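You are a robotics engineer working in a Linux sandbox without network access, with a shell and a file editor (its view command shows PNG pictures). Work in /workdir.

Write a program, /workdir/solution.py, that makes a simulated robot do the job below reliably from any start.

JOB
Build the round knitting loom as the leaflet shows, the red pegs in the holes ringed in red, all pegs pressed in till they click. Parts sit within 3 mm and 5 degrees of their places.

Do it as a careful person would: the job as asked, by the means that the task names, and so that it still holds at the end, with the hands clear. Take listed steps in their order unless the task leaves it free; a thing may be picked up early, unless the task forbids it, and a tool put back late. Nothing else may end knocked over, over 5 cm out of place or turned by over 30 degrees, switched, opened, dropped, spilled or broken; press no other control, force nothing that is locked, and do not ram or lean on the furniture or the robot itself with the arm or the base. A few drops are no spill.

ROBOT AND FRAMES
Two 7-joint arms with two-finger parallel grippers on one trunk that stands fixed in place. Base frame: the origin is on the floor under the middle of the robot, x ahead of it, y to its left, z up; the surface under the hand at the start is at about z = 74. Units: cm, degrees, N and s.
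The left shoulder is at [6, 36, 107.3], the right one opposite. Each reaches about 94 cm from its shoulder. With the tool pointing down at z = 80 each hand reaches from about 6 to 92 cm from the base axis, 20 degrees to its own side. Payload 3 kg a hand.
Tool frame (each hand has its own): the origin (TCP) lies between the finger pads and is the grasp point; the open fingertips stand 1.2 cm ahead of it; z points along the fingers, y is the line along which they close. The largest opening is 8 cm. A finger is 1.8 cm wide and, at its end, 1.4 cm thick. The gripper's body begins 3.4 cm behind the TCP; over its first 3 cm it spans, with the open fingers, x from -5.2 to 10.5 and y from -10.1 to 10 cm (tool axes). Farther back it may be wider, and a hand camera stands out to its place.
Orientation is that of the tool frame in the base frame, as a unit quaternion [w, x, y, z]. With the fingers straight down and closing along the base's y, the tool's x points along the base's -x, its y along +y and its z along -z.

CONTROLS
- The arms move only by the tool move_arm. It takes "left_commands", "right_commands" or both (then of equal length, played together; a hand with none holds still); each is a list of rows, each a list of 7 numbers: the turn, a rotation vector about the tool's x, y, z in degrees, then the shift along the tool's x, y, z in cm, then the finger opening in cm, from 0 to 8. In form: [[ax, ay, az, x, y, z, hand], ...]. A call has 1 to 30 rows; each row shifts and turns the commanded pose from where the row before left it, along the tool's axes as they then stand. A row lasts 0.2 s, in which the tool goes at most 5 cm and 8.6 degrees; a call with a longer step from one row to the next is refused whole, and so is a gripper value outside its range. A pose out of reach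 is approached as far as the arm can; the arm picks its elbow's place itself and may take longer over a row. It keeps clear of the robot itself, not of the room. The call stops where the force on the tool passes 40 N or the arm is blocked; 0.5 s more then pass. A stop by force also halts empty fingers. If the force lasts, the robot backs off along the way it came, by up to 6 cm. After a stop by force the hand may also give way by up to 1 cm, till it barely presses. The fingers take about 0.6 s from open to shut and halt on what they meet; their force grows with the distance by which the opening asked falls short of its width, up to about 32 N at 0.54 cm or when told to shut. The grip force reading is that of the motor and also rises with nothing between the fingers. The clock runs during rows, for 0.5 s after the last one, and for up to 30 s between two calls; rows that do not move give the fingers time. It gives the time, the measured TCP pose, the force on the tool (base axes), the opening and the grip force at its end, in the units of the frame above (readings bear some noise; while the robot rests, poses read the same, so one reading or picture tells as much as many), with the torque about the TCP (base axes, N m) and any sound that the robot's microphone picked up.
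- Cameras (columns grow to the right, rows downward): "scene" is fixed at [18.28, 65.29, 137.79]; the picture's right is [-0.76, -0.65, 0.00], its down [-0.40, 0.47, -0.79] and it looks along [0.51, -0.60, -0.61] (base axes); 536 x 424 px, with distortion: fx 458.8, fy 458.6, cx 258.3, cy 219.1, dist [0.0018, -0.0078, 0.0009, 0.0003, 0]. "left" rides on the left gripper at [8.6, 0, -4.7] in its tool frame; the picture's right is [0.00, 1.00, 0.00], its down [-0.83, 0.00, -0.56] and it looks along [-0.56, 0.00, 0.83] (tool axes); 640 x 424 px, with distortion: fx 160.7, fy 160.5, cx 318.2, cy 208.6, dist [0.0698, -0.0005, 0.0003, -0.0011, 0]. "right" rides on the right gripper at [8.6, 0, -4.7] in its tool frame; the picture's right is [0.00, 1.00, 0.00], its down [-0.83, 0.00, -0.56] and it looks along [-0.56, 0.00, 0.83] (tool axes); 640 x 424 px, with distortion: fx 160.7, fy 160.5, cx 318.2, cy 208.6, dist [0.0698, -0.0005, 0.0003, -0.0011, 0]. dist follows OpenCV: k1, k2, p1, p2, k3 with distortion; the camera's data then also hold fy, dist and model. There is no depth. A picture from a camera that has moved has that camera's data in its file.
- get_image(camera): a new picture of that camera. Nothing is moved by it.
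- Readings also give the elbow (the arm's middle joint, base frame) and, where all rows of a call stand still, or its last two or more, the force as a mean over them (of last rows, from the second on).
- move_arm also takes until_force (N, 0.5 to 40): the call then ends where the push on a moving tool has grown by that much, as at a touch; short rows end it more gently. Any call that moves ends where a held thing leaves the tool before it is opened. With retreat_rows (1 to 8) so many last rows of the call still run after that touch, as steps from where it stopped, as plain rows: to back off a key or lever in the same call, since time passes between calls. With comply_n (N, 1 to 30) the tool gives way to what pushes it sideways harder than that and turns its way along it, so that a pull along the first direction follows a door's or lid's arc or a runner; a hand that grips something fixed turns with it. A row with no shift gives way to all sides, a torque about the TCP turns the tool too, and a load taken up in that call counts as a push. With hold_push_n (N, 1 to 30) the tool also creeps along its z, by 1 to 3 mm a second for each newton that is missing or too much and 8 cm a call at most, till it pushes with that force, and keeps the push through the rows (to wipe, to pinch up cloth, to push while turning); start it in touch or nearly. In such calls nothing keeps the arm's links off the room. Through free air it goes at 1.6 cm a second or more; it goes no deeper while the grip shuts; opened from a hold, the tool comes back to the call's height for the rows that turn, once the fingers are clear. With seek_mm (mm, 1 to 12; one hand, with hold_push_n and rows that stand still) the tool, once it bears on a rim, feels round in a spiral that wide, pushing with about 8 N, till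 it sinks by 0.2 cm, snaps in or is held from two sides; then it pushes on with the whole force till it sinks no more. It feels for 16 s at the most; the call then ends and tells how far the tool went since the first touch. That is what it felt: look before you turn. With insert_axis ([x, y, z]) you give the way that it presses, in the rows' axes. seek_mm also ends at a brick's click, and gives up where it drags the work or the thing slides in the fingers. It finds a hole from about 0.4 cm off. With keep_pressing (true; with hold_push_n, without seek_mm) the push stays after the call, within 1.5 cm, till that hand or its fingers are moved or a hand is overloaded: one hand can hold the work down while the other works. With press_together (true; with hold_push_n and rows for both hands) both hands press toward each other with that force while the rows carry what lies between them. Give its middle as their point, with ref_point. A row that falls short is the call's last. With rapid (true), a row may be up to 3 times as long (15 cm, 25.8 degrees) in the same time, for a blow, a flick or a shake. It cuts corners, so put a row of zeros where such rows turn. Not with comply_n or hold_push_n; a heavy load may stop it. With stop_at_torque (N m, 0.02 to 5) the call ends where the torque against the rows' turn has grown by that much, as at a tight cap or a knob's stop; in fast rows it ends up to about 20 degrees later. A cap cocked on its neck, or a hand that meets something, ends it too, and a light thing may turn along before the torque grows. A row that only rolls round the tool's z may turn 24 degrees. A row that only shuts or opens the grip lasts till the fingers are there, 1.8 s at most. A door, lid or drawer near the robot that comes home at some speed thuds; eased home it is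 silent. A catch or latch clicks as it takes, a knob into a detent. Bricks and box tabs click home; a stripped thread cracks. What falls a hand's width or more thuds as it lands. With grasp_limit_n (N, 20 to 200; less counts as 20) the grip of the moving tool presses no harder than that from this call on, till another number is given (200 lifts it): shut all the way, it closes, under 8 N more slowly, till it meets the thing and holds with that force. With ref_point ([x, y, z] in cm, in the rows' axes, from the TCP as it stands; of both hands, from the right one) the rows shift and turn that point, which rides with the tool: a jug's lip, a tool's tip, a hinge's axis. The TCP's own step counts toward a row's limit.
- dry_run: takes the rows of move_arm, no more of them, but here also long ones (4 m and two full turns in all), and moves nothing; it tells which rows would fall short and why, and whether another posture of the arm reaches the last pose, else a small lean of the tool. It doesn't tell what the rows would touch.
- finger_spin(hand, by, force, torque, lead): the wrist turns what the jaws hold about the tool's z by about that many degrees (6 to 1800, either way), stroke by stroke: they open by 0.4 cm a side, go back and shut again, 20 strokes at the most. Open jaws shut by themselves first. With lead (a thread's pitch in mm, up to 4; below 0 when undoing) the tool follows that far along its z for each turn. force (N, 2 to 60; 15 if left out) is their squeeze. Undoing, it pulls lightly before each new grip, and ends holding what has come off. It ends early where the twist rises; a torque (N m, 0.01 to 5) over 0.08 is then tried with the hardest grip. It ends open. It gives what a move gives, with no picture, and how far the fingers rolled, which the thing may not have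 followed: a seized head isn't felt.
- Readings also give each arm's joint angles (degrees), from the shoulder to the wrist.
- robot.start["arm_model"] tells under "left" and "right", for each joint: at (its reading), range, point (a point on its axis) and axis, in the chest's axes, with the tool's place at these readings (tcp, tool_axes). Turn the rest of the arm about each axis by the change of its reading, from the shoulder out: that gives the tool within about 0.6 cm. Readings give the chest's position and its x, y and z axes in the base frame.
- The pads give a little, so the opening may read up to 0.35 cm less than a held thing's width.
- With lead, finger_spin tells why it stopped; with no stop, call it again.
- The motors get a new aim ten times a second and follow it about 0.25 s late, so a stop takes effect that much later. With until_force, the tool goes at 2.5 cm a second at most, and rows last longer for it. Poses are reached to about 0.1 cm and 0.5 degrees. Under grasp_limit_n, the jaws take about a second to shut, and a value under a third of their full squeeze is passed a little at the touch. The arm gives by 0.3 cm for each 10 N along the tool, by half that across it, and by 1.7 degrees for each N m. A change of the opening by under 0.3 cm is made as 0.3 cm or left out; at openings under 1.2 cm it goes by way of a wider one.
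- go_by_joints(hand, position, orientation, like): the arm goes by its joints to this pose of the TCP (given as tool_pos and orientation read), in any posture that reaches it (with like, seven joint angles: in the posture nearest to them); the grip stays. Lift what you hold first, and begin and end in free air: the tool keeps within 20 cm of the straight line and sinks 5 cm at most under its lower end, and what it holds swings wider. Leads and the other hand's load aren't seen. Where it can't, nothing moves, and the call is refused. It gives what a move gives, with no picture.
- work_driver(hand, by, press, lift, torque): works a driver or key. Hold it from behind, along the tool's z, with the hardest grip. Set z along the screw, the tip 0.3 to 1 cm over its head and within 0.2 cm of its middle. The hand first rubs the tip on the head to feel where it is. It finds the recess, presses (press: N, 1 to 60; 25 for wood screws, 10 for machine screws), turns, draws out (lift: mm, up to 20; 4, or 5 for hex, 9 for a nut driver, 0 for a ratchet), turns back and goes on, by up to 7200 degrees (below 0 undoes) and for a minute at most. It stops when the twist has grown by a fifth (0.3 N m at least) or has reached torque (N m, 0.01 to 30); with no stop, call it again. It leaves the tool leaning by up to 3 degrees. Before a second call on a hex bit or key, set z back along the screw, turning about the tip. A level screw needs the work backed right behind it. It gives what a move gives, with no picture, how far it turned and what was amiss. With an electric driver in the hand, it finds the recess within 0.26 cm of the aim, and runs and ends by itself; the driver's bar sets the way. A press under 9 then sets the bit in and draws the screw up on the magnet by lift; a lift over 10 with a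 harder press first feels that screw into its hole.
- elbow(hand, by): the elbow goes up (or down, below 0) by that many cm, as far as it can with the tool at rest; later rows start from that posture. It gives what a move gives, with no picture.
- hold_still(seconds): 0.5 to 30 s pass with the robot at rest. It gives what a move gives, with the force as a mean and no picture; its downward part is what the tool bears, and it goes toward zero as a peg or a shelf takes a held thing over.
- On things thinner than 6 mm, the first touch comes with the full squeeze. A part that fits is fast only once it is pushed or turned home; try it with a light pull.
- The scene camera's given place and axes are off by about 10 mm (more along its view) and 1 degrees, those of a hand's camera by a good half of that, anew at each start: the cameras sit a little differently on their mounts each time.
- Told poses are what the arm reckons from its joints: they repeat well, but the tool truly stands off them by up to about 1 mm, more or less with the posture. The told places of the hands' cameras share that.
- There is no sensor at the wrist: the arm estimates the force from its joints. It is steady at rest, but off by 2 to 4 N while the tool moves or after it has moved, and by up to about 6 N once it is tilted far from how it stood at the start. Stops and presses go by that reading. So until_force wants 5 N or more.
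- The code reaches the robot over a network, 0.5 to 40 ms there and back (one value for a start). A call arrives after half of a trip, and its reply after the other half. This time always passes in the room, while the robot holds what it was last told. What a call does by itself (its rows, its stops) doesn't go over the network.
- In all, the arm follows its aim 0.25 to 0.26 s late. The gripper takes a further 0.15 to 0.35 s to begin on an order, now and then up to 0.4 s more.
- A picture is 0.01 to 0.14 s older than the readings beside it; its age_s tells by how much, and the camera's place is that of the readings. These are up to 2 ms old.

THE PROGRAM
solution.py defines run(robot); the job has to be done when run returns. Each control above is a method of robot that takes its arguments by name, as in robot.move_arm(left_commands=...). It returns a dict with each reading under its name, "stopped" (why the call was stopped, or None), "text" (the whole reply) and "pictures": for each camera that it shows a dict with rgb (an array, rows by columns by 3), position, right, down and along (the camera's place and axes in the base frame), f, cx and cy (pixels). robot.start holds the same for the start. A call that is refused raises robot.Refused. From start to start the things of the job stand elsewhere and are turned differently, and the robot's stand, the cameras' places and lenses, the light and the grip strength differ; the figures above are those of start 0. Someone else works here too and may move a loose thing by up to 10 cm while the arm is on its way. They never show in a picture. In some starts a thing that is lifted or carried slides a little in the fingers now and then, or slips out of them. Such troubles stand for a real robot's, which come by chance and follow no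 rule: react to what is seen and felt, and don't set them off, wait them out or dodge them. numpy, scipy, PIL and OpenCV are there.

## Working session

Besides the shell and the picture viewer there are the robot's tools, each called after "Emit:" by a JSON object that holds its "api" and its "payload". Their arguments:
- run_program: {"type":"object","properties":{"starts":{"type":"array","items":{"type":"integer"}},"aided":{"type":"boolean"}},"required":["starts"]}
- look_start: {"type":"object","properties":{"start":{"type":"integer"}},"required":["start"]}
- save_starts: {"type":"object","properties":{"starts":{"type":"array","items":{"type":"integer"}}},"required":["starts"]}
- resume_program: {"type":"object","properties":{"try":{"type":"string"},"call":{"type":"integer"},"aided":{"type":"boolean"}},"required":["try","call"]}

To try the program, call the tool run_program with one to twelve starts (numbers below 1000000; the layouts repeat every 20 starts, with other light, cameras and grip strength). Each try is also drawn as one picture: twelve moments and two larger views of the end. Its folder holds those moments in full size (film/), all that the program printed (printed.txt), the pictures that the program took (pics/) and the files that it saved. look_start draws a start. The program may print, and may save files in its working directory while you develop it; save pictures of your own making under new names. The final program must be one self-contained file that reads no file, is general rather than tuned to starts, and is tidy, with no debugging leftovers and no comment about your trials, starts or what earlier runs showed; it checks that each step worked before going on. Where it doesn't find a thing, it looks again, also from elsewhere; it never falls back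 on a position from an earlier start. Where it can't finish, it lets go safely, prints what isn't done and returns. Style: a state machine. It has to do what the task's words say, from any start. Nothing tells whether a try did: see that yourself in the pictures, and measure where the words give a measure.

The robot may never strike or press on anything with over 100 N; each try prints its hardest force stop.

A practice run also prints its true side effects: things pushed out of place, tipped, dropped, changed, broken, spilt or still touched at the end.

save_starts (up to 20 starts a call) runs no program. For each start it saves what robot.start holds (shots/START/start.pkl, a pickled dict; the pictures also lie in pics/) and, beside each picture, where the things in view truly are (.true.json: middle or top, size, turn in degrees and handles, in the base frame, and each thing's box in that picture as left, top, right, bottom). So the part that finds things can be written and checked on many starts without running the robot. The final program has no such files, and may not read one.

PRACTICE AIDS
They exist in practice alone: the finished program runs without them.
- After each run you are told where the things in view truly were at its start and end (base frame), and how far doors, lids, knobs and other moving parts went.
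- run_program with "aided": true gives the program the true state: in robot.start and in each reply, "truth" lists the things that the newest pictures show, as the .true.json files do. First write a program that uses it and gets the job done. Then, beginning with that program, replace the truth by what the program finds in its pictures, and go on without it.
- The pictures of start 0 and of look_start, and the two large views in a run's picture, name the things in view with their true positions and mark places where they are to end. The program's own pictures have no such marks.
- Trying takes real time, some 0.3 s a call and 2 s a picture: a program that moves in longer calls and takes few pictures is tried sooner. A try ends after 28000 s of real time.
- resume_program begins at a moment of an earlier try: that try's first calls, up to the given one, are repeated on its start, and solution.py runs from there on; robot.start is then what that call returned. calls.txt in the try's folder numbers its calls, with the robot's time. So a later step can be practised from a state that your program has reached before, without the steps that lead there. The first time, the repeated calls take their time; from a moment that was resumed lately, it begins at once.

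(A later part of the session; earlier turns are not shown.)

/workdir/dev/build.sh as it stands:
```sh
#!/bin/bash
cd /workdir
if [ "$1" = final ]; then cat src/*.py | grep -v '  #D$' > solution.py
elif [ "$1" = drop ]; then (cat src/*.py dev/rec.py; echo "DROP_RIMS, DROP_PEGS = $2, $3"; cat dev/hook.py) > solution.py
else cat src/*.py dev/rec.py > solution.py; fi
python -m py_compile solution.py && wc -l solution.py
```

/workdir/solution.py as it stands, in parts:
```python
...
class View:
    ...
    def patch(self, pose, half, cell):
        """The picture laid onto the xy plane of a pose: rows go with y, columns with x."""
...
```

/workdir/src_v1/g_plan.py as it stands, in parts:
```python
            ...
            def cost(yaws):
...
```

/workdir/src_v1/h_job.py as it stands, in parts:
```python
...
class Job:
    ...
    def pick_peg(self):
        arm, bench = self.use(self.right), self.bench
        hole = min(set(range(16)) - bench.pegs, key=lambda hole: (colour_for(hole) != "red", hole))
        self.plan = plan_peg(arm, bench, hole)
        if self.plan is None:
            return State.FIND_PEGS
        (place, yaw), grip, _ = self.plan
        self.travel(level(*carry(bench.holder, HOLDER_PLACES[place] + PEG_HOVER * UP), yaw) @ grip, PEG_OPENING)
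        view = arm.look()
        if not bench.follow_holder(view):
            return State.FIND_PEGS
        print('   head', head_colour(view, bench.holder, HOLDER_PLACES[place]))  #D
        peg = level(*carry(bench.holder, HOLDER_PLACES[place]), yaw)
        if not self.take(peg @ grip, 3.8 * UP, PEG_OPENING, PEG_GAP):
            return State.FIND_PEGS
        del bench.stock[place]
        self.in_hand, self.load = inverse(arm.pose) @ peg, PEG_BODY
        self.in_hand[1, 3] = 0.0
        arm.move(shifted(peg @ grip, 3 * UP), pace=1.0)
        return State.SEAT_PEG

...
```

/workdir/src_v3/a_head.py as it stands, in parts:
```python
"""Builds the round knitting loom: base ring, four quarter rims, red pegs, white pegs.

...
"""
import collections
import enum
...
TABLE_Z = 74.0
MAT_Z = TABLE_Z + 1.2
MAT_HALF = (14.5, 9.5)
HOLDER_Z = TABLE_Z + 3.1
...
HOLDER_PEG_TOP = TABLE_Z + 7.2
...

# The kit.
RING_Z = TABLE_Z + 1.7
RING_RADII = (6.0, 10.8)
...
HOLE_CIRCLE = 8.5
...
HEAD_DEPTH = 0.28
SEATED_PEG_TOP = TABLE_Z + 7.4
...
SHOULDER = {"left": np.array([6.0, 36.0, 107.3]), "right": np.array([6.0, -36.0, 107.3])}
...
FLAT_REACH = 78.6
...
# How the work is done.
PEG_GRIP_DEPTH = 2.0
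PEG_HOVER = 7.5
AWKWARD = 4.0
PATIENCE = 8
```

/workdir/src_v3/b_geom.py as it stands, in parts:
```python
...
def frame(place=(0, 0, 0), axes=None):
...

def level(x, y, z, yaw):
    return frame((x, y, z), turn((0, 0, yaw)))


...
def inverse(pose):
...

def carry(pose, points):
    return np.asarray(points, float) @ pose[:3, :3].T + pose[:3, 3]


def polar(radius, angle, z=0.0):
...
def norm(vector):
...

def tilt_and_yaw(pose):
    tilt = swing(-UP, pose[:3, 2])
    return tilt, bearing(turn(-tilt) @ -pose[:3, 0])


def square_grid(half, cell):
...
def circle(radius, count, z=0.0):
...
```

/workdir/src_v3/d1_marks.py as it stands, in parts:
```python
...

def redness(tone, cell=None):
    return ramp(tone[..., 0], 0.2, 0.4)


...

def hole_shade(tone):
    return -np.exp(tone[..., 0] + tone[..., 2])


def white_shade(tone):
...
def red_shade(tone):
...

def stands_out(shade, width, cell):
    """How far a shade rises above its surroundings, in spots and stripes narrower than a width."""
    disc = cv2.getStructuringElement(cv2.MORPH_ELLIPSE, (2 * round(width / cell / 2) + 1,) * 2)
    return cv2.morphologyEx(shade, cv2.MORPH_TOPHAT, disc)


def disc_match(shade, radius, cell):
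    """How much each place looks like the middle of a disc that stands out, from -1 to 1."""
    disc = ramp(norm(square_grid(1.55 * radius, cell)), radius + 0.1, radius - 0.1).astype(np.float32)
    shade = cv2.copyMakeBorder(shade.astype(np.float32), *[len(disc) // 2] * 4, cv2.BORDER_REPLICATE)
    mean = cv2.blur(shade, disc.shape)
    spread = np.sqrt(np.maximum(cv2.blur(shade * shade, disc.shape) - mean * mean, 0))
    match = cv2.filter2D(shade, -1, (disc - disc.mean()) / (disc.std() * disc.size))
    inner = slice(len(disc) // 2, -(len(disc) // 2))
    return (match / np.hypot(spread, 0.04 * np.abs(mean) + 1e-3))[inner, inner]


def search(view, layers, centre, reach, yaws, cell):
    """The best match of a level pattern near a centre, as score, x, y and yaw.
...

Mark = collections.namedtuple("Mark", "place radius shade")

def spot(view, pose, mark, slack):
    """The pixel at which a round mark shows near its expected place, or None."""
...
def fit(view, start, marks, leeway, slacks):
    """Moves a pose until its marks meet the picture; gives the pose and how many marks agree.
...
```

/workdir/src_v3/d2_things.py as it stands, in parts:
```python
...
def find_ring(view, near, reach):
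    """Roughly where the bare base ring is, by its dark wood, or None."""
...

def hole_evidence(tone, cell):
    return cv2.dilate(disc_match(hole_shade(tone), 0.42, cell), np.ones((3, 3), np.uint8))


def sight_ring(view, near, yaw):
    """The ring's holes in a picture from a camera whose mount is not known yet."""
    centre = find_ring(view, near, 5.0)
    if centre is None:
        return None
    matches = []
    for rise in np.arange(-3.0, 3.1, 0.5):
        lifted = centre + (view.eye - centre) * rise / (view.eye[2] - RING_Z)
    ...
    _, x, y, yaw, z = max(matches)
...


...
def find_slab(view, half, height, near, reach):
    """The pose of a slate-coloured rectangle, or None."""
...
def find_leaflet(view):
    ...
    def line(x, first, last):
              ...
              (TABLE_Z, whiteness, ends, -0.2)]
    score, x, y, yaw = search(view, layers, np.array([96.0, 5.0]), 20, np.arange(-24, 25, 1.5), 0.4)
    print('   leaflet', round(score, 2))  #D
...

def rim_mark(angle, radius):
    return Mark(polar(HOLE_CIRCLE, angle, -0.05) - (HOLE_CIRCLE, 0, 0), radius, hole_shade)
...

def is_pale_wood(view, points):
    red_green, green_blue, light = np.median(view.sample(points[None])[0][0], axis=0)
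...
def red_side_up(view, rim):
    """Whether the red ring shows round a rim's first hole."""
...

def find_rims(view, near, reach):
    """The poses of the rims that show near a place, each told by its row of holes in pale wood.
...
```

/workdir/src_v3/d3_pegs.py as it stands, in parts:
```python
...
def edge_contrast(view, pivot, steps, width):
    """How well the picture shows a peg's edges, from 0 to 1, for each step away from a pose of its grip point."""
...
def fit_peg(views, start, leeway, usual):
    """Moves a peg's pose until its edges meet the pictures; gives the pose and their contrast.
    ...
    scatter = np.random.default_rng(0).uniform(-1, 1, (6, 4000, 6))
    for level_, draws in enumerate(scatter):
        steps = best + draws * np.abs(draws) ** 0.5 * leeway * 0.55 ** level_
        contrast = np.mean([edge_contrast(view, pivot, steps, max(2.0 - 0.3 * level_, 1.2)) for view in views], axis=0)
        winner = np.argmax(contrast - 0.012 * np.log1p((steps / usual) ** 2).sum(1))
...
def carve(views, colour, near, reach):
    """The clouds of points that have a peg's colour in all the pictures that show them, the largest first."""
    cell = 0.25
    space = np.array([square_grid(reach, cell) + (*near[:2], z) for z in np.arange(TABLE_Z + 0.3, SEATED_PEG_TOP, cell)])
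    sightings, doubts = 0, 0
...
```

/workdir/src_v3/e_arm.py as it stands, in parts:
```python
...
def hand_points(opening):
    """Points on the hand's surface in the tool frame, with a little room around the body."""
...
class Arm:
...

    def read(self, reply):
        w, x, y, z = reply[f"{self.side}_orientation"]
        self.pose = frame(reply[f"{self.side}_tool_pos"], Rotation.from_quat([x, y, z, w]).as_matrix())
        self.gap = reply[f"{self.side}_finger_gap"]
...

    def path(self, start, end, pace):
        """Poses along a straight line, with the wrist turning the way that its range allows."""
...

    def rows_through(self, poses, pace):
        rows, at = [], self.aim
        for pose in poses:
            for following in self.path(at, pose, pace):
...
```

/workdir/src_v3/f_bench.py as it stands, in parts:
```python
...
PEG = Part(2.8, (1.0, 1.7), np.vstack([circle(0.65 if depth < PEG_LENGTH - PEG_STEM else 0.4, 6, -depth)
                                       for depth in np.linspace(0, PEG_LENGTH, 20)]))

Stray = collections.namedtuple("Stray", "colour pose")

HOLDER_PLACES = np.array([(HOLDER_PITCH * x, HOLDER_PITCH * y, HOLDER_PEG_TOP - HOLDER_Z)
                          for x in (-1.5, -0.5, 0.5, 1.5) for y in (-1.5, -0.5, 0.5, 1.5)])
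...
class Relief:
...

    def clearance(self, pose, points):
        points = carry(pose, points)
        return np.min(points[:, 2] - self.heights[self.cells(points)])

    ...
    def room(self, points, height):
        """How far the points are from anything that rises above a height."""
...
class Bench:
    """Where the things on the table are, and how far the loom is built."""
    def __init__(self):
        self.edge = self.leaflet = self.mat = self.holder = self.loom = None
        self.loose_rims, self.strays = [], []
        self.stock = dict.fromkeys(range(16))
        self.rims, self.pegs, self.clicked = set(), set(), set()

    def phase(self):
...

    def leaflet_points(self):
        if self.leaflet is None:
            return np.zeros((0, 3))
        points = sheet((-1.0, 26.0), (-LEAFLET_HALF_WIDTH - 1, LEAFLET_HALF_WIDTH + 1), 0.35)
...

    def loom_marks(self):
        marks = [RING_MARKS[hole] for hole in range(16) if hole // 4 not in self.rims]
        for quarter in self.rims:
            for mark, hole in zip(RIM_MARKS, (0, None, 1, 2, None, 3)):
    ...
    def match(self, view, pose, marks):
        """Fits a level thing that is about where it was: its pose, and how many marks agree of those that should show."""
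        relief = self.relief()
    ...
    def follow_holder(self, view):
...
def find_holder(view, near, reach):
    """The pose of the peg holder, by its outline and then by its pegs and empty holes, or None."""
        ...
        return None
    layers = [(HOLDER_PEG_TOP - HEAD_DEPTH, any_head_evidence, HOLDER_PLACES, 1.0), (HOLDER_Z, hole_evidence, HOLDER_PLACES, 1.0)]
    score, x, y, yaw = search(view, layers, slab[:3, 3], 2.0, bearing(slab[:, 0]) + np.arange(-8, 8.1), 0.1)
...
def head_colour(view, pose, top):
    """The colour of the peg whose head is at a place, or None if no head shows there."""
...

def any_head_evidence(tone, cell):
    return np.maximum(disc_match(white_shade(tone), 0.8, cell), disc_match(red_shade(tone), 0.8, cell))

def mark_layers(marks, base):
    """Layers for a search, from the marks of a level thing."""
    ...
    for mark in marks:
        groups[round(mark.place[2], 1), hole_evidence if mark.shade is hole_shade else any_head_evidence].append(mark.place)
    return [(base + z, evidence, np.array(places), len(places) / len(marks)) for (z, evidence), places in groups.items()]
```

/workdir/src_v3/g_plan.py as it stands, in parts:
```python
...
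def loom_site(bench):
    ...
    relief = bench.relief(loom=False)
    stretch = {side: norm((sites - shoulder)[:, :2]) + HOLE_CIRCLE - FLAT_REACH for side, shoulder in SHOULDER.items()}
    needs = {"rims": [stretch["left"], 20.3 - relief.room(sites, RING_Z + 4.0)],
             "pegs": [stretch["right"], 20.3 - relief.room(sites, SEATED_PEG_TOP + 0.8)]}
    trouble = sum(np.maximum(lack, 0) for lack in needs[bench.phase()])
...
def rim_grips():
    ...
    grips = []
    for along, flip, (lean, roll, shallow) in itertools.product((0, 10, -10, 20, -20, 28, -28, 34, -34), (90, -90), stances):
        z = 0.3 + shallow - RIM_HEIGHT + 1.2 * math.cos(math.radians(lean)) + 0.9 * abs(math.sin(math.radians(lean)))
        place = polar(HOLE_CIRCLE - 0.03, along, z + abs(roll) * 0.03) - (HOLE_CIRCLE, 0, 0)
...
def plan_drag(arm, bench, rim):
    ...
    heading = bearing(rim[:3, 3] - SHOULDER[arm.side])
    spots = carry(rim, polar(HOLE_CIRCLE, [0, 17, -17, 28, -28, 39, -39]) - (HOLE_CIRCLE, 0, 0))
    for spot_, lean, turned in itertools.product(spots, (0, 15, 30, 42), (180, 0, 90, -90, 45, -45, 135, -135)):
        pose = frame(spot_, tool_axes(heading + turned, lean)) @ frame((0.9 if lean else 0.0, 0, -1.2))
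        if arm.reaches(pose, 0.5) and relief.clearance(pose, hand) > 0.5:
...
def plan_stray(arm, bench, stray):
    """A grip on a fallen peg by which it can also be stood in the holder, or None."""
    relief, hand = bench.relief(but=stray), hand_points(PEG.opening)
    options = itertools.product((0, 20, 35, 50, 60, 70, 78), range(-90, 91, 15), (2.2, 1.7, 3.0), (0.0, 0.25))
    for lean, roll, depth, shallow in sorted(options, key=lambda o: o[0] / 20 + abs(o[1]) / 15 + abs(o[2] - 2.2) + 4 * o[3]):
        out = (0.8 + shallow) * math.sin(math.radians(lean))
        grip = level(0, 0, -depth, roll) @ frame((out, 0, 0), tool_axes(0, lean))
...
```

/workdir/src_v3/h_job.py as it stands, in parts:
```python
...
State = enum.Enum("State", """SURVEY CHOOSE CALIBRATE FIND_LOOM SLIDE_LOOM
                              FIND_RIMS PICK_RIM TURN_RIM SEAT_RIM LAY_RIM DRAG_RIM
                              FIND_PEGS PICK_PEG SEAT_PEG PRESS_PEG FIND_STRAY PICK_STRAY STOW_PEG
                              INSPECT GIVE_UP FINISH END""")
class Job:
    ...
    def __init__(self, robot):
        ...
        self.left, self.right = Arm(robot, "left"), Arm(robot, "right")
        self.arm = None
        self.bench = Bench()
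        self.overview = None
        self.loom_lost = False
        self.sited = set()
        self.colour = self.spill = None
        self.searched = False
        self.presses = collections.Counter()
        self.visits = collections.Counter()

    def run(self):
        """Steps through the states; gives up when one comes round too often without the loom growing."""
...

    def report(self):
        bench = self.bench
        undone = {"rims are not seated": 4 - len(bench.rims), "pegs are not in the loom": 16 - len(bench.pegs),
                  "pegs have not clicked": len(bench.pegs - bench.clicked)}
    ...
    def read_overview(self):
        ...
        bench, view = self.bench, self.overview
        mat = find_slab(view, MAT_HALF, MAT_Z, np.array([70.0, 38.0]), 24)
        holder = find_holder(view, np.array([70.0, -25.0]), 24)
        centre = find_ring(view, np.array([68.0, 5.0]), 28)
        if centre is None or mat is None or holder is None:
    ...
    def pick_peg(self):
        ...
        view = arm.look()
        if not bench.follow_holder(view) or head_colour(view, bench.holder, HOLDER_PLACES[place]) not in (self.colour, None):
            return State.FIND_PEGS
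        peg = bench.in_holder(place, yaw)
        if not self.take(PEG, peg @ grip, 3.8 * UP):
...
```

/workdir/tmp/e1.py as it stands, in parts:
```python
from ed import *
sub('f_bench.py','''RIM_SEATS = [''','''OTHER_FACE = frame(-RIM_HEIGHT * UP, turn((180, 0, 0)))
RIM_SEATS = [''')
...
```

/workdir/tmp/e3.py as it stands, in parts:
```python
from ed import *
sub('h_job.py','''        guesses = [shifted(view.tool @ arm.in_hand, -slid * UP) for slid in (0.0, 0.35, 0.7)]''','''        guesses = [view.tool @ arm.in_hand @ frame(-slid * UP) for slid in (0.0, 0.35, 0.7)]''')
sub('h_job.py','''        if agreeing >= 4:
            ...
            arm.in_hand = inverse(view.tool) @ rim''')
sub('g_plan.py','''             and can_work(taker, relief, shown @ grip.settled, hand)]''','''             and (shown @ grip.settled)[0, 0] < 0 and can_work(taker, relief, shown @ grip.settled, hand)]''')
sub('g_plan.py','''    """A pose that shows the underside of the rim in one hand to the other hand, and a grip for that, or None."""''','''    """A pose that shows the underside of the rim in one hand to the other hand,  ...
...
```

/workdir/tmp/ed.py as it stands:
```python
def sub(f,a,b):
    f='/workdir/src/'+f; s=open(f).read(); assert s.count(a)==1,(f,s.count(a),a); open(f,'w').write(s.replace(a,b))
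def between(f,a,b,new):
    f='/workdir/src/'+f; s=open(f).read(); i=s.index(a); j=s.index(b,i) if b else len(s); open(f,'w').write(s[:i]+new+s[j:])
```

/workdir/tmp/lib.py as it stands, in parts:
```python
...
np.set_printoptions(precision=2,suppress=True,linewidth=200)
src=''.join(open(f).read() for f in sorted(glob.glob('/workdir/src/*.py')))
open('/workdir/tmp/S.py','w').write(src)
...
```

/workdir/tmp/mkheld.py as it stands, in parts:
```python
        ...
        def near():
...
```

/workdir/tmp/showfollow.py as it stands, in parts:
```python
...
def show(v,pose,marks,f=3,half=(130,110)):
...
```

```bash
cd /workdir/tmp && cat > e4.py <<'E'
from ed import *
between('a_head.py','"""Builds','import collections','''"""Builds the round knitting loom in the leaflet's order: base ring, four quarter rims, red pegs, white pegs.

The class Job at the end is the state machine. The left hand draws the ring into reach and seats the rims;
the right hand presses the pegs in till they click. All places come from the hand cameras, whose mounts are
calibrated on the holes of the ring.

Units are cm, degrees and N. Poses are 4x4 matrices in the robot's base frame.
"""
''')
sub('a_head.py','''# The kit.
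''','''# The parts of the table that are searched for each thing, as a middle and how far from it.
RING_AREA = (np.array([68.0, 5.0]), 28)
MAT_AREA = (np.array([70.0, 38.0]), 24)
HOLDER_AREA = (np.array([70.0, -25.0]), 24)
LEAFLET_AREA = (np.array([96.0, 5.0]), 20)

# The kit.
''')
sub('a_head.py','''PEG_GRIP_DEPTH = 2.0
PEG_HOVER = 7.5
AWKWARD = 4.0
PATIENCE = 8
''','''PEG_GRIP_DEPTH = 2.0  # below the top of the head
PEG_HOVER = 7.5  # above its place, for a look
AWKWARD = 4.0  # the cost from which a grip on a rim is changed for a better one
PATIENCE = 8  # how often a state may come round without the loom growing
''')
sub('b_geom.py','''def level(x, y, z, yaw):
''','''def level(x, y, z, yaw):
    """A pose whose z points straight up."""
''')
sub('b_geom.py','''def carry(pose, points):
''','''def carry(pose, points):
    """Points that are given in the axes of a pose, in the outer frame."""
''')
sub('b_geom.py','''def tilt_and_yaw(pose):
''','''def tilt_and_yaw(pose):
    """A tool pose's tilt away from straight down, as a rotation vector, and its yaw before that tilt."""
''')
sub('d1_marks.py','''def redness(tone, cell=None):''','''# Measures of evidence take a table of tones and the size of its cells, and give about 1 for a good match.

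def redness(tone, cell=None):''')
sub('d1_marks.py','''def hole_shade(tone):''','''def hole_evidence(tone, cell):
    return cv2.dilate(disc_match(hole_shade(tone), 0.42, cell), np.ones((3, 3), np.uint8))


def head_evidence(tone, cell):
    return np.maximum(disc_match(white_shade(tone), 0.8, cell), disc_match(red_shade(tone), 0.8, cell))


# Shades are grey pictures in which one kind of round mark is bright.

def hole_shade(tone):''')
between('d1_marks.py','def stands_out','def disc_match','')
between('d2_things.py','def hole_evidence','def sight_ring','')
between('f_bench.py','def any_head_evidence','def mark_layers','')
sub('d1_marks.py','''Mark = collections''','''# A round mark on a thing, such as a hole or a peg's head, with its place in the thing's frame.
Mark = collections''')
sub('d2_things.py','''search(view, layers, np.array([96.0, 5.0]), 20, np.arange(-24, 25, 1.5), 0.4)''','''search(view, layers, *LEAFLET_AREA, np.arange(-24, 25, 1.5), 0.4)''')
between('d2_things.py','def rim_mark','def is_pale_wood','''def rim_mark(angle):
    """A peg hole or a dowel hole. A rim's frame has its origin in the middle of its top, with x pointing outward."""
    return Mark(polar(HOLE_CIRCLE, angle, -0.05) - (HOLE_CIRCLE, 0, 0), 0.33 if abs(angle) == 22.5 else 0.41, hole_shade)


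RIM_MARKS = [rim_mark(angle) for angle in (-33.75, -22.5, -11.25, 11.25, 22.5, 33.75)]
MARKS_PAST_RIM = [rim_mark(angle) for angle in (-56.25, 56.25)]


''')
sub('d2_things.py','''    return Mark(polar(HOLE_CIRCLE, angle, -0.05) - (HOLE_CIRCLE, 0, 0), 0.33 if abs(angle) == 22.5 else 0.41, hole_shade)
''','''    radius = 0.33 if abs(angle) == 22.5 else 0.41
    return Mark(polar(HOLE_CIRCLE, angle, -0.05) - (HOLE_CIRCLE, 0, 0), radius, hole_shade)
''')
between('d2_things.py','def find_rims',None,'''def rim_through(view, holes, corner, first_hole):
    """The pose of the rim that best explains a map of holes, given the line of sight to its first one, and a score."""
    angles = np.array(list(itertools.product(np.arange(0, 360, 1.5), np.arange(-28, 29, 7.0), (-20.0, 0.0, 20.0))))
    axes = Rotation.from_euler("ZXY", angles, degrees=True).as_matrix()
    offsets = np.einsum("nij,kj->nki", axes, [mark.place - RIM_MARKS[0].place for mark in RIM_MARKS[1:]])
    guesses = []
    for height in np.arange(TABLE_Z + 1.6, MAT_Z + 4.0, 0.6):
        origin = view.eye + (first_hole - view.eye) * (height - view.eye[2]) / (corner[2] - view.eye[2])
        rays = origin + offsets - view.eye
        on_map = view.eye + rays * (corner[2] - view.eye[2]) / rays[..., 2:]
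        cells = np.clip(np.round((on_map - corner) / HOLE_MAP_CELL).astype(int), 0, len(holes) - 1)
        score = holes[cells[..., 1], cells[..., 0]].mean(1) - 0.003 * norm(angles[:, 1:])
        lowest = height + np.minimum(offsets[..., 2].min(1), 0)
        score[np.abs(lowest - TABLE_Z - 2.6) > 1.1] = -1
        guesses.append((frame(origin, axes[score.argmax()]) @ frame(-RIM_MARKS[0].place), score.max()))
    return max(guesses, key=lambda entry: entry[1])


def find_rims(view, near, reach):
    """The poses of the rims that show near a place, each told by its row of holes in pale wood.

    The holes look the same from both sides, so a rim that lies upside down is given as if it lay right.
    """
    plane = frame((*near[:2], MAT_Z + 1.2))
    tone, seen = view.patch(plane, reach + 11, HOLE_MAP_CELL)
    holes = np.pad(hole_evidence(tone, HOLE_MAP_CELL) * seen, 1)
    corner = carry(plane, -HOLE_MAP_CELL * (len(holes) // 2) * np.array([1, 1, 0]))
    _, _, _, middles = cv2.connectedComponentsWithStats(np.uint8(holes > 0.62))
    rims = []
    for hole in corner + HOLE_MAP_CELL * np.pad(middles[1:], ((0, 0), (0, 1))):
        if norm((hole - near)[:2]) > reach + 5 or not is_pale_wood(view, hole + circle(1.4, 12)):
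            continue
        guess, score = rim_through(view, holes, corner, hole)
        if score > 0.5:
            rim, agreeing = fit(view, guess, RIM_MARKS, (0.5, 0.5, 0.5, 5, 5, 3), (0.45, 0.3))
            if agreeing >= 5: print('   rim 0', np.round(hole[:2], 1), round(score, 2), agreeing, red_side_up(view, rim))  #D
            goes_on = any(spot(view, rim, mark, 0.4) is not None for mark in MARKS_PAST_RIM)
            if agreeing >= 5 and (red_side_up(view, rim) or not goes_on):
                rims.append(rim)
    return rims
''')
sub('d2_things.py','''MARKS_PAST_RIM = [rim_mark(angle) for angle in (-56.25, 56.25)]
''','''MARKS_PAST_RIM = [rim_mark(angle) for angle in (-56.25, 56.25)]
HOLE_MAP_CELL = 0.1
''')
sub('d3_pegs.py','''    for level_, draws in enumerate(scatter):
        steps = best + draws * np.abs(draws) ** 0.5 * leeway * 0.55 ** level_
        contrast = np.mean([edge_contrast(view, pivot, steps, max(2.0 - 0.3 * level_, 1.2)) for view in views], axis=0)''','''    for stage, draws in enumerate(scatter):
        steps = best + draws * np.abs(draws) ** 0.5 * leeway * 0.55 ** stage
        contrast = np.mean([edge_contrast(view, pivot, steps, max(2.0 - 0.3 * stage, 1.2)) for view in views], axis=0)''')
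sub('d3_pegs.py','''    cell = 0.25
    space = np.array([square_grid(reach, cell) + (*near[:2], z) for z in np.arange(TABLE_Z + 0.3, SEATED_PEG_TOP, cell)])''','''    heights = np.arange(TABLE_Z + 0.3, SEATED_PEG_TOP, 0.25)
    space = np.array([square_grid(reach, 0.25) + (*near[:2], z) for z in heights])''')
sub('e_arm.py','''    def path(self''','''    def path(self''')
sub('e_arm.py','''    def rows_through(self, poses, pace):
''','''    def rows_through(self, poses, pace):
        """Rows that lead through the poses, with a halt at each."""
''')
sub('e_arm.py','''    def read(self, reply):
''','''    def read(self, reply):
        """Takes this arm's readings from a reply, and counts the clicks that were heard."""
''')
sub('f_bench.py','''    layers = [(HOLDER_PEG_TOP - HEAD_DEPTH, any_head_evidence, HOLDER_PLACES, 1.0), (HOLDER_Z, hole_evidence, HOLDER_PLACES, 1.0)]''','''    layers = [(HOLDER_PEG_TOP - HEAD_DEPTH, head_evidence, HOLDER_PLACES, 1.0),
              (HOLDER_Z, hole_evidence, HOLDER_PLACES, 1.0)]''')
sub('f_bench.py','''        groups[round(mark.place[2], 1), hole_evidence if mark.shade is hole_shade else any_head_evidence].append(mark.place)
    return [(base + z, evidence, np.array(places), len(places) / len(marks)) for (z, evidence), places in groups.items()]''','''        evidence = hole_evidence if mark.shade is hole_shade else head_evidence
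        groups[base + round(mark.place[2], 1), evidence].append(mark.place)
    return [(*key, np.array(places), len(places) / len(marks)) for key, places in groups.items()]''')
sub('f_bench.py','''        """Fits a level thing that is about where it was: its pose, and how many marks agree of those that should show."""''','''        """Fits a level thing that is about where it was; gives its pose, the marks that agree and those in sight."""''')
sub('f_bench.py','''    def loom_marks(self):
''','''    def loom_marks(self):
        """The holes and the heads that the loom shows, as far as it is built."""
''')
sub('f_bench.py','''    def clearance(self, pose, points):
''','''    def clearance(self, pose, points):
        """The least height of some points, given in the axes of a pose, over what lies under them."""
''')
sub('f_bench.py','''    def leaflet_points(self):
''','''    def leaflet_points(self):
        """Points on the leaning leaflet and over the space behind it."""
''')
sub('f_bench.py','''Stray = collections''','''# A peg that has fallen.
Stray = collections''')
sub('f_bench.py','''        self.loose_rims, self.strays = [], []
        self.stock = dict.fromkeys(range(16))
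        self.rims, self.pegs, self.clicked = set(), set(), set()''','''        self.loose_rims, self.strays = [], []
        self.stock = dict.fromkeys(range(16))  # the colour at each place of the holder that is taken
        self.rims = set()  # the quarters that have their rim
        self.pegs, self.clicked = set(), set()  # the holes that have their peg, and those where it has clicked''')
sub('g_plan.py','''    for along, flip, (lean, roll, shallow) in itertools.product((0, 10, -10, 20, -20, 28, -28, 34, -34), (90, -90), stances):
''','''    alongs = (0, 10, -10, 20, -20, 28, -28, 34, -34)
    for along, flip, (lean, roll, shallow) in itertools.product(alongs, (90, -90), stances):
''')
sub('g_plan.py','''    spots = carry(rim, polar(HOLE_CIRCLE, [0, 17, -17, 28, -28, 39, -39]) - (HOLE_CIRCLE, 0, 0))
    for spot_, lean, turned in itertools.product(spots, (0, 15, 30, 42), (180, 0, 90, -90, 45, -45, 135, -135)):
        pose = frame(spot_, ''','''    places = carry(rim, polar(HOLE_CIRCLE, [0, 17, -17, 28, -28, 39, -39]) - (HOLE_CIRCLE, 0, 0))
    for place, lean, turned in itertools.product(places, (0, 15, 30, 42), (180, 0, 90, -90, 45, -45, 135, -135)):
        pose = frame(place, ''')
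sub('g_plan.py','''    relief, hand = bench.relief(but=stray), hand_points(PEG.opening)
    options = itertools.product((0, 20, 35, 50, 60, 70, 78), range(-90, 91, 15), (2.2, 1.7, 3.0), (0.0, 0.25))
    for lean, roll, depth, shallow in sorted(options, key=lambda o: o[0] / 20 + abs(o[1]) / 15 + abs(o[2] - 2.2) + 4 * o[3]):
''','''    def cost(lean, roll, depth, shallow):
        return lean / 20 + abs(roll) / 15 + abs(depth - 2.2) + 4 * shallow

    relief, hand = bench.relief(but=stray), hand_points(PEG.opening)
    options = itertools.product((0, 20, 35, 50, 60, 70, 78), range(-90, 91, 15), (2.2, 1.7, 3.0), (0.0, 0.25))
    for lean, roll, depth, shallow in sorted(options, key=lambda option: cost(*option)):
''')
sub('g_plan.py','''    stretch = {side: norm((sites - shoulder)[:, :2]) + HOLE_CIRCLE - FLAT_REACH for side, shoulder in SHOULDER.items()}
    needs = {"rims": [stretch["left"], 20.3 - relief.room(sites, RING_Z + 4.0)],
             "pegs": [stretch["right"], 20.3 - relief.room(sites, SEATED_PEG_TOP + 0.8)]}''','''    stretch = {side: norm((sites - shoulder)[:, :2]) + HOLE_CIRCLE - FLAT_REACH for side, shoulder in SHOULDER.items()}
    needs = {"rims": [stretch["left"], ELBOW_ROOM - relief.room(sites, RING_Z + 4.0)],
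             "pegs": [stretch["right"], ELBOW_ROOM - relief.room(sites, SEATED_PEG_TOP + 0.8)]}'''.replace('ELBOW_ROOM','HAND_ROOM'))
sub('a_head.py','''AWKWARD = 4.0''','''HAND_ROOM = 20.3  # from the loom's middle to anything that is as high as the gripper's body
AWKWARD = 4.0''')
sub('h_job.py','''        mat = find_slab(view, MAT_HALF, MAT_Z, np.array([70.0, 38.0]), 24)
        holder = find_holder(view, np.array([70.0, -25.0]), 24)
        centre = find_ring(view, np.array([68.0, 5.0]), 28)''','''        mat = find_slab(view, MAT_HALF, MAT_Z, *MAT_AREA)
        holder = find_holder(view, *HOLDER_AREA)
        centre = find_ring(view, *RING_AREA)''')
sub('h_job.py','''        if not bench.follow_holder(view) or head_colour(view, bench.holder, HOLDER_PLACES[place]) not in (self.colour, None):
            return State.FIND_PEGS
''','''        if not bench.follow_holder(view):
            return State.FIND_PEGS
        if head_colour(view, bench.holder, HOLDER_PLACES[place]) not in (self.colour, None):
            return State.FIND_PEGS
''')
sub('h_job.py','''        self.arm = None
        self.bench = Bench()
        self.overview = None
        self.loom_lost = False
        self.sited = set()
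        self.colour = self.spill = None
        self.searched = False
        self.presses = collections.Counter()
        self.visits = collections.Counter()''','''        self.bench = Bench()
        self.arm = None  # the working arm
        self.overview = None  # a picture of the whole table
        self.loom_lost = False  # whether the loom has to be looked for
        self.sited = set()  # the phases for which the loom's place is settled
        self.colour = None  # of the peg that is being worked on
        self.spill = None  # where a part last left the fingers
        self.searched = False  # whether fallen pegs have been looked for since then
        self.presses = collections.Counter()  # extra presses for each hole
        self.visits = collections.Counter()  # of each state since the loom last grew''')
sub('h_job.py','''    def report(self):
''','''    def report(self):
        """Prints what isn't done."""
''')
E
python e4.py; cd ..; cat > dev/join.py <<'E'
import glob,re
parts=[''.join(l for l in open(f) if not l.rstrip('\n').endswith('  #D')).strip('\n') for f in sorted(glob.glob('/workdir/src/*.py'))]
open('/workdir/solution.py','w').write(re.sub(r'\n{4,}','\n\n\n','\n\n\n'.join(parts))+'\n')
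E
sed -i "s|then cat src/\*.py . grep -v '  #D\$' > solution.py|then python dev/join.py|" dev/build.sh; cat dev/build.sh | head -4; dev/build.sh final; awk 'length>120{print NR": "length}' solution.py; cat tmp/t_find.py | head -30
```

```text
#!/bin/bash
cd /workdir
if [ "$1" = final ]; then python dev/join.py
elif [ "$1" = drop ]; then (cat src/*.py dev/rec.py; echo "DROP_RIMS, DROP_PEGS = $2, $3"; cat dev/hook.py) > solution.py
1833 solution.py
1413: 122
import sys; sys.path.insert(0,'/workdir/tmp')
from lib import *
import io, contextlib, time, importlib.util
open('/workdir/tmp/S2.py','w').write(''.join(open(f).read() for f in sorted(glob.glob('/workdir/src_v2/*.py'))))
import S2
stat=collections.Counter(); tones=[]; reds=[]; T=[0,0]
for run in sys.argv[1:]:
  for d in sorted(glob.glob('/workdir/runs/'+run)):
    run=os.path.basename(d); V=rviews(run); tr=open(d+'/trace.txt').read().splitlines()
    calls=sorted({int(l.split()[0]) for l in tr if len(l.split())>2 and l.split()[1]=='rim' and l.split()[2].isdigit()})[:14]
    for c in calls:
        v=V[c]; TR=[t for t in v.truth if 'rim' in t['name']]
        ray=v.camera[:3,:3]@(0,-0.14,1); near=v.eye+ray*(MAT_Z-v.eye[2])/ray[2]
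        with contextlib.redirect_stdout(io.StringIO()):
            t0=time.time(); A=S2.find_rims(v,near,16); t1=time.time(); B=find_rims(v,near,16); T[0]+=t1-t0; T[1]+=time.time()-t1
        def idx(r): 
            ds=[norm(carry(r,(-0.96,0,-0.8))-t['centre']) for t in TR]
            return int(np.argmin(ds)) if ds and min(ds)<1.6 else None
        a={idx(r) for r in A}; b={idx(r) for r in B}
        stat['views']+=1; stat['both']+=len((a&b)-{None}); stat['old only']+=len(a-b-{None}); stat['new only']+=len(b-a-{None})
        for r in A:
            if idx(r) is not None: tones.append(np.median(v.sample(carry(r,RIM_MARKS[0].place+circle(1.4,12))[None])[0][0],axis=0))
        for r in B:
            up=red_side_up(v,r); k=idx(r)
            ring,wood=np.median(v.sample(carry(r, RIM_MARKS[0].place + np.array([circle(0.8, 12), circle(1.45, 12)])))[0][...,0],axis=1)
            if k is None: print(run,c,'FALSE',r[:3,3],up, 'loom',round(norm((carry(r,(-8.5,0,0))-v.bench.loom[:3,3])[:2]),1))
            elif up!=(TR[k]['tilt']<90): print(run,c,'SIDE',up,TR[k]['tilt'],ring,wood)
            else: reds.append((up,ring,ring-wood))
print(stat,np.array(T)/stat['views']); print(np.percentile(tones,[0,2,50,98,100],axis=0))
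R=np.array(reds); print(np.percentile(R[R[:,0]>0,1:],[0,2,50],axis=0).T, R[R[:,0]==0,1:].T)
```

```bash
cd /workdir && sed -n 1413p solution.py; cd tmp; sed -i 's/src_v2/src_v3/' t_find.py; python t_find.py '023_*' '020_start175' 2>&1 | tail -12
```

```text
        peg, contrast = fit_peg([view], view.tool @ arm.in_hand, (0.5, 0.15, 1.0, 1, 8, 0), (0.04, 0.1, 0.5, 0.5, 0.6, 1))
Counter({'both': 45, 'views': 25, 'old only': 0, 'new only': 0}) [0.32 0.42]
[[-0.14 -0.17 -0.23]
 [-0.13 -0.17 -0.18]
 [-0.09 -0.1   0.34]
 [ 0.    0.02  0.63]
 [ 0.    0.03  0.63]]
[[0.41 0.42 0.74]
 [0.51 0.51 0.81]] [[-0.14]
 [-0.  ]]
```

```bash
cd /workdir/tmp && cat > e5.py <<'E'
from ed import *
sub('h_job.py','''        peg, contrast = fit_peg([view], view.tool @ arm.in_hand, (0.5, 0.15, 1.0, 1, 8, 0), (0.04, 0.1, 0.5, 0.5, 0.6, 1))
        change = inverse(view.tool @ arm.in_hand) @ peg  #D
        print('   held peg', round(contrast, 2), ''','''        peg, _ = fit_peg([view], view.tool @ arm.in_hand, (0.5, 0.15, 1.0, 1, 8, 0), (0.04, 0.1, 0.5, 0.5, 0.6, 1))
        change = inverse(view.tool @ arm.in_hand) @ peg  #D
        print('   held peg', round(_, 2), ''')
E
python e5.py; cd ..; dev/build.sh
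```

```text
1920 solution.py
```

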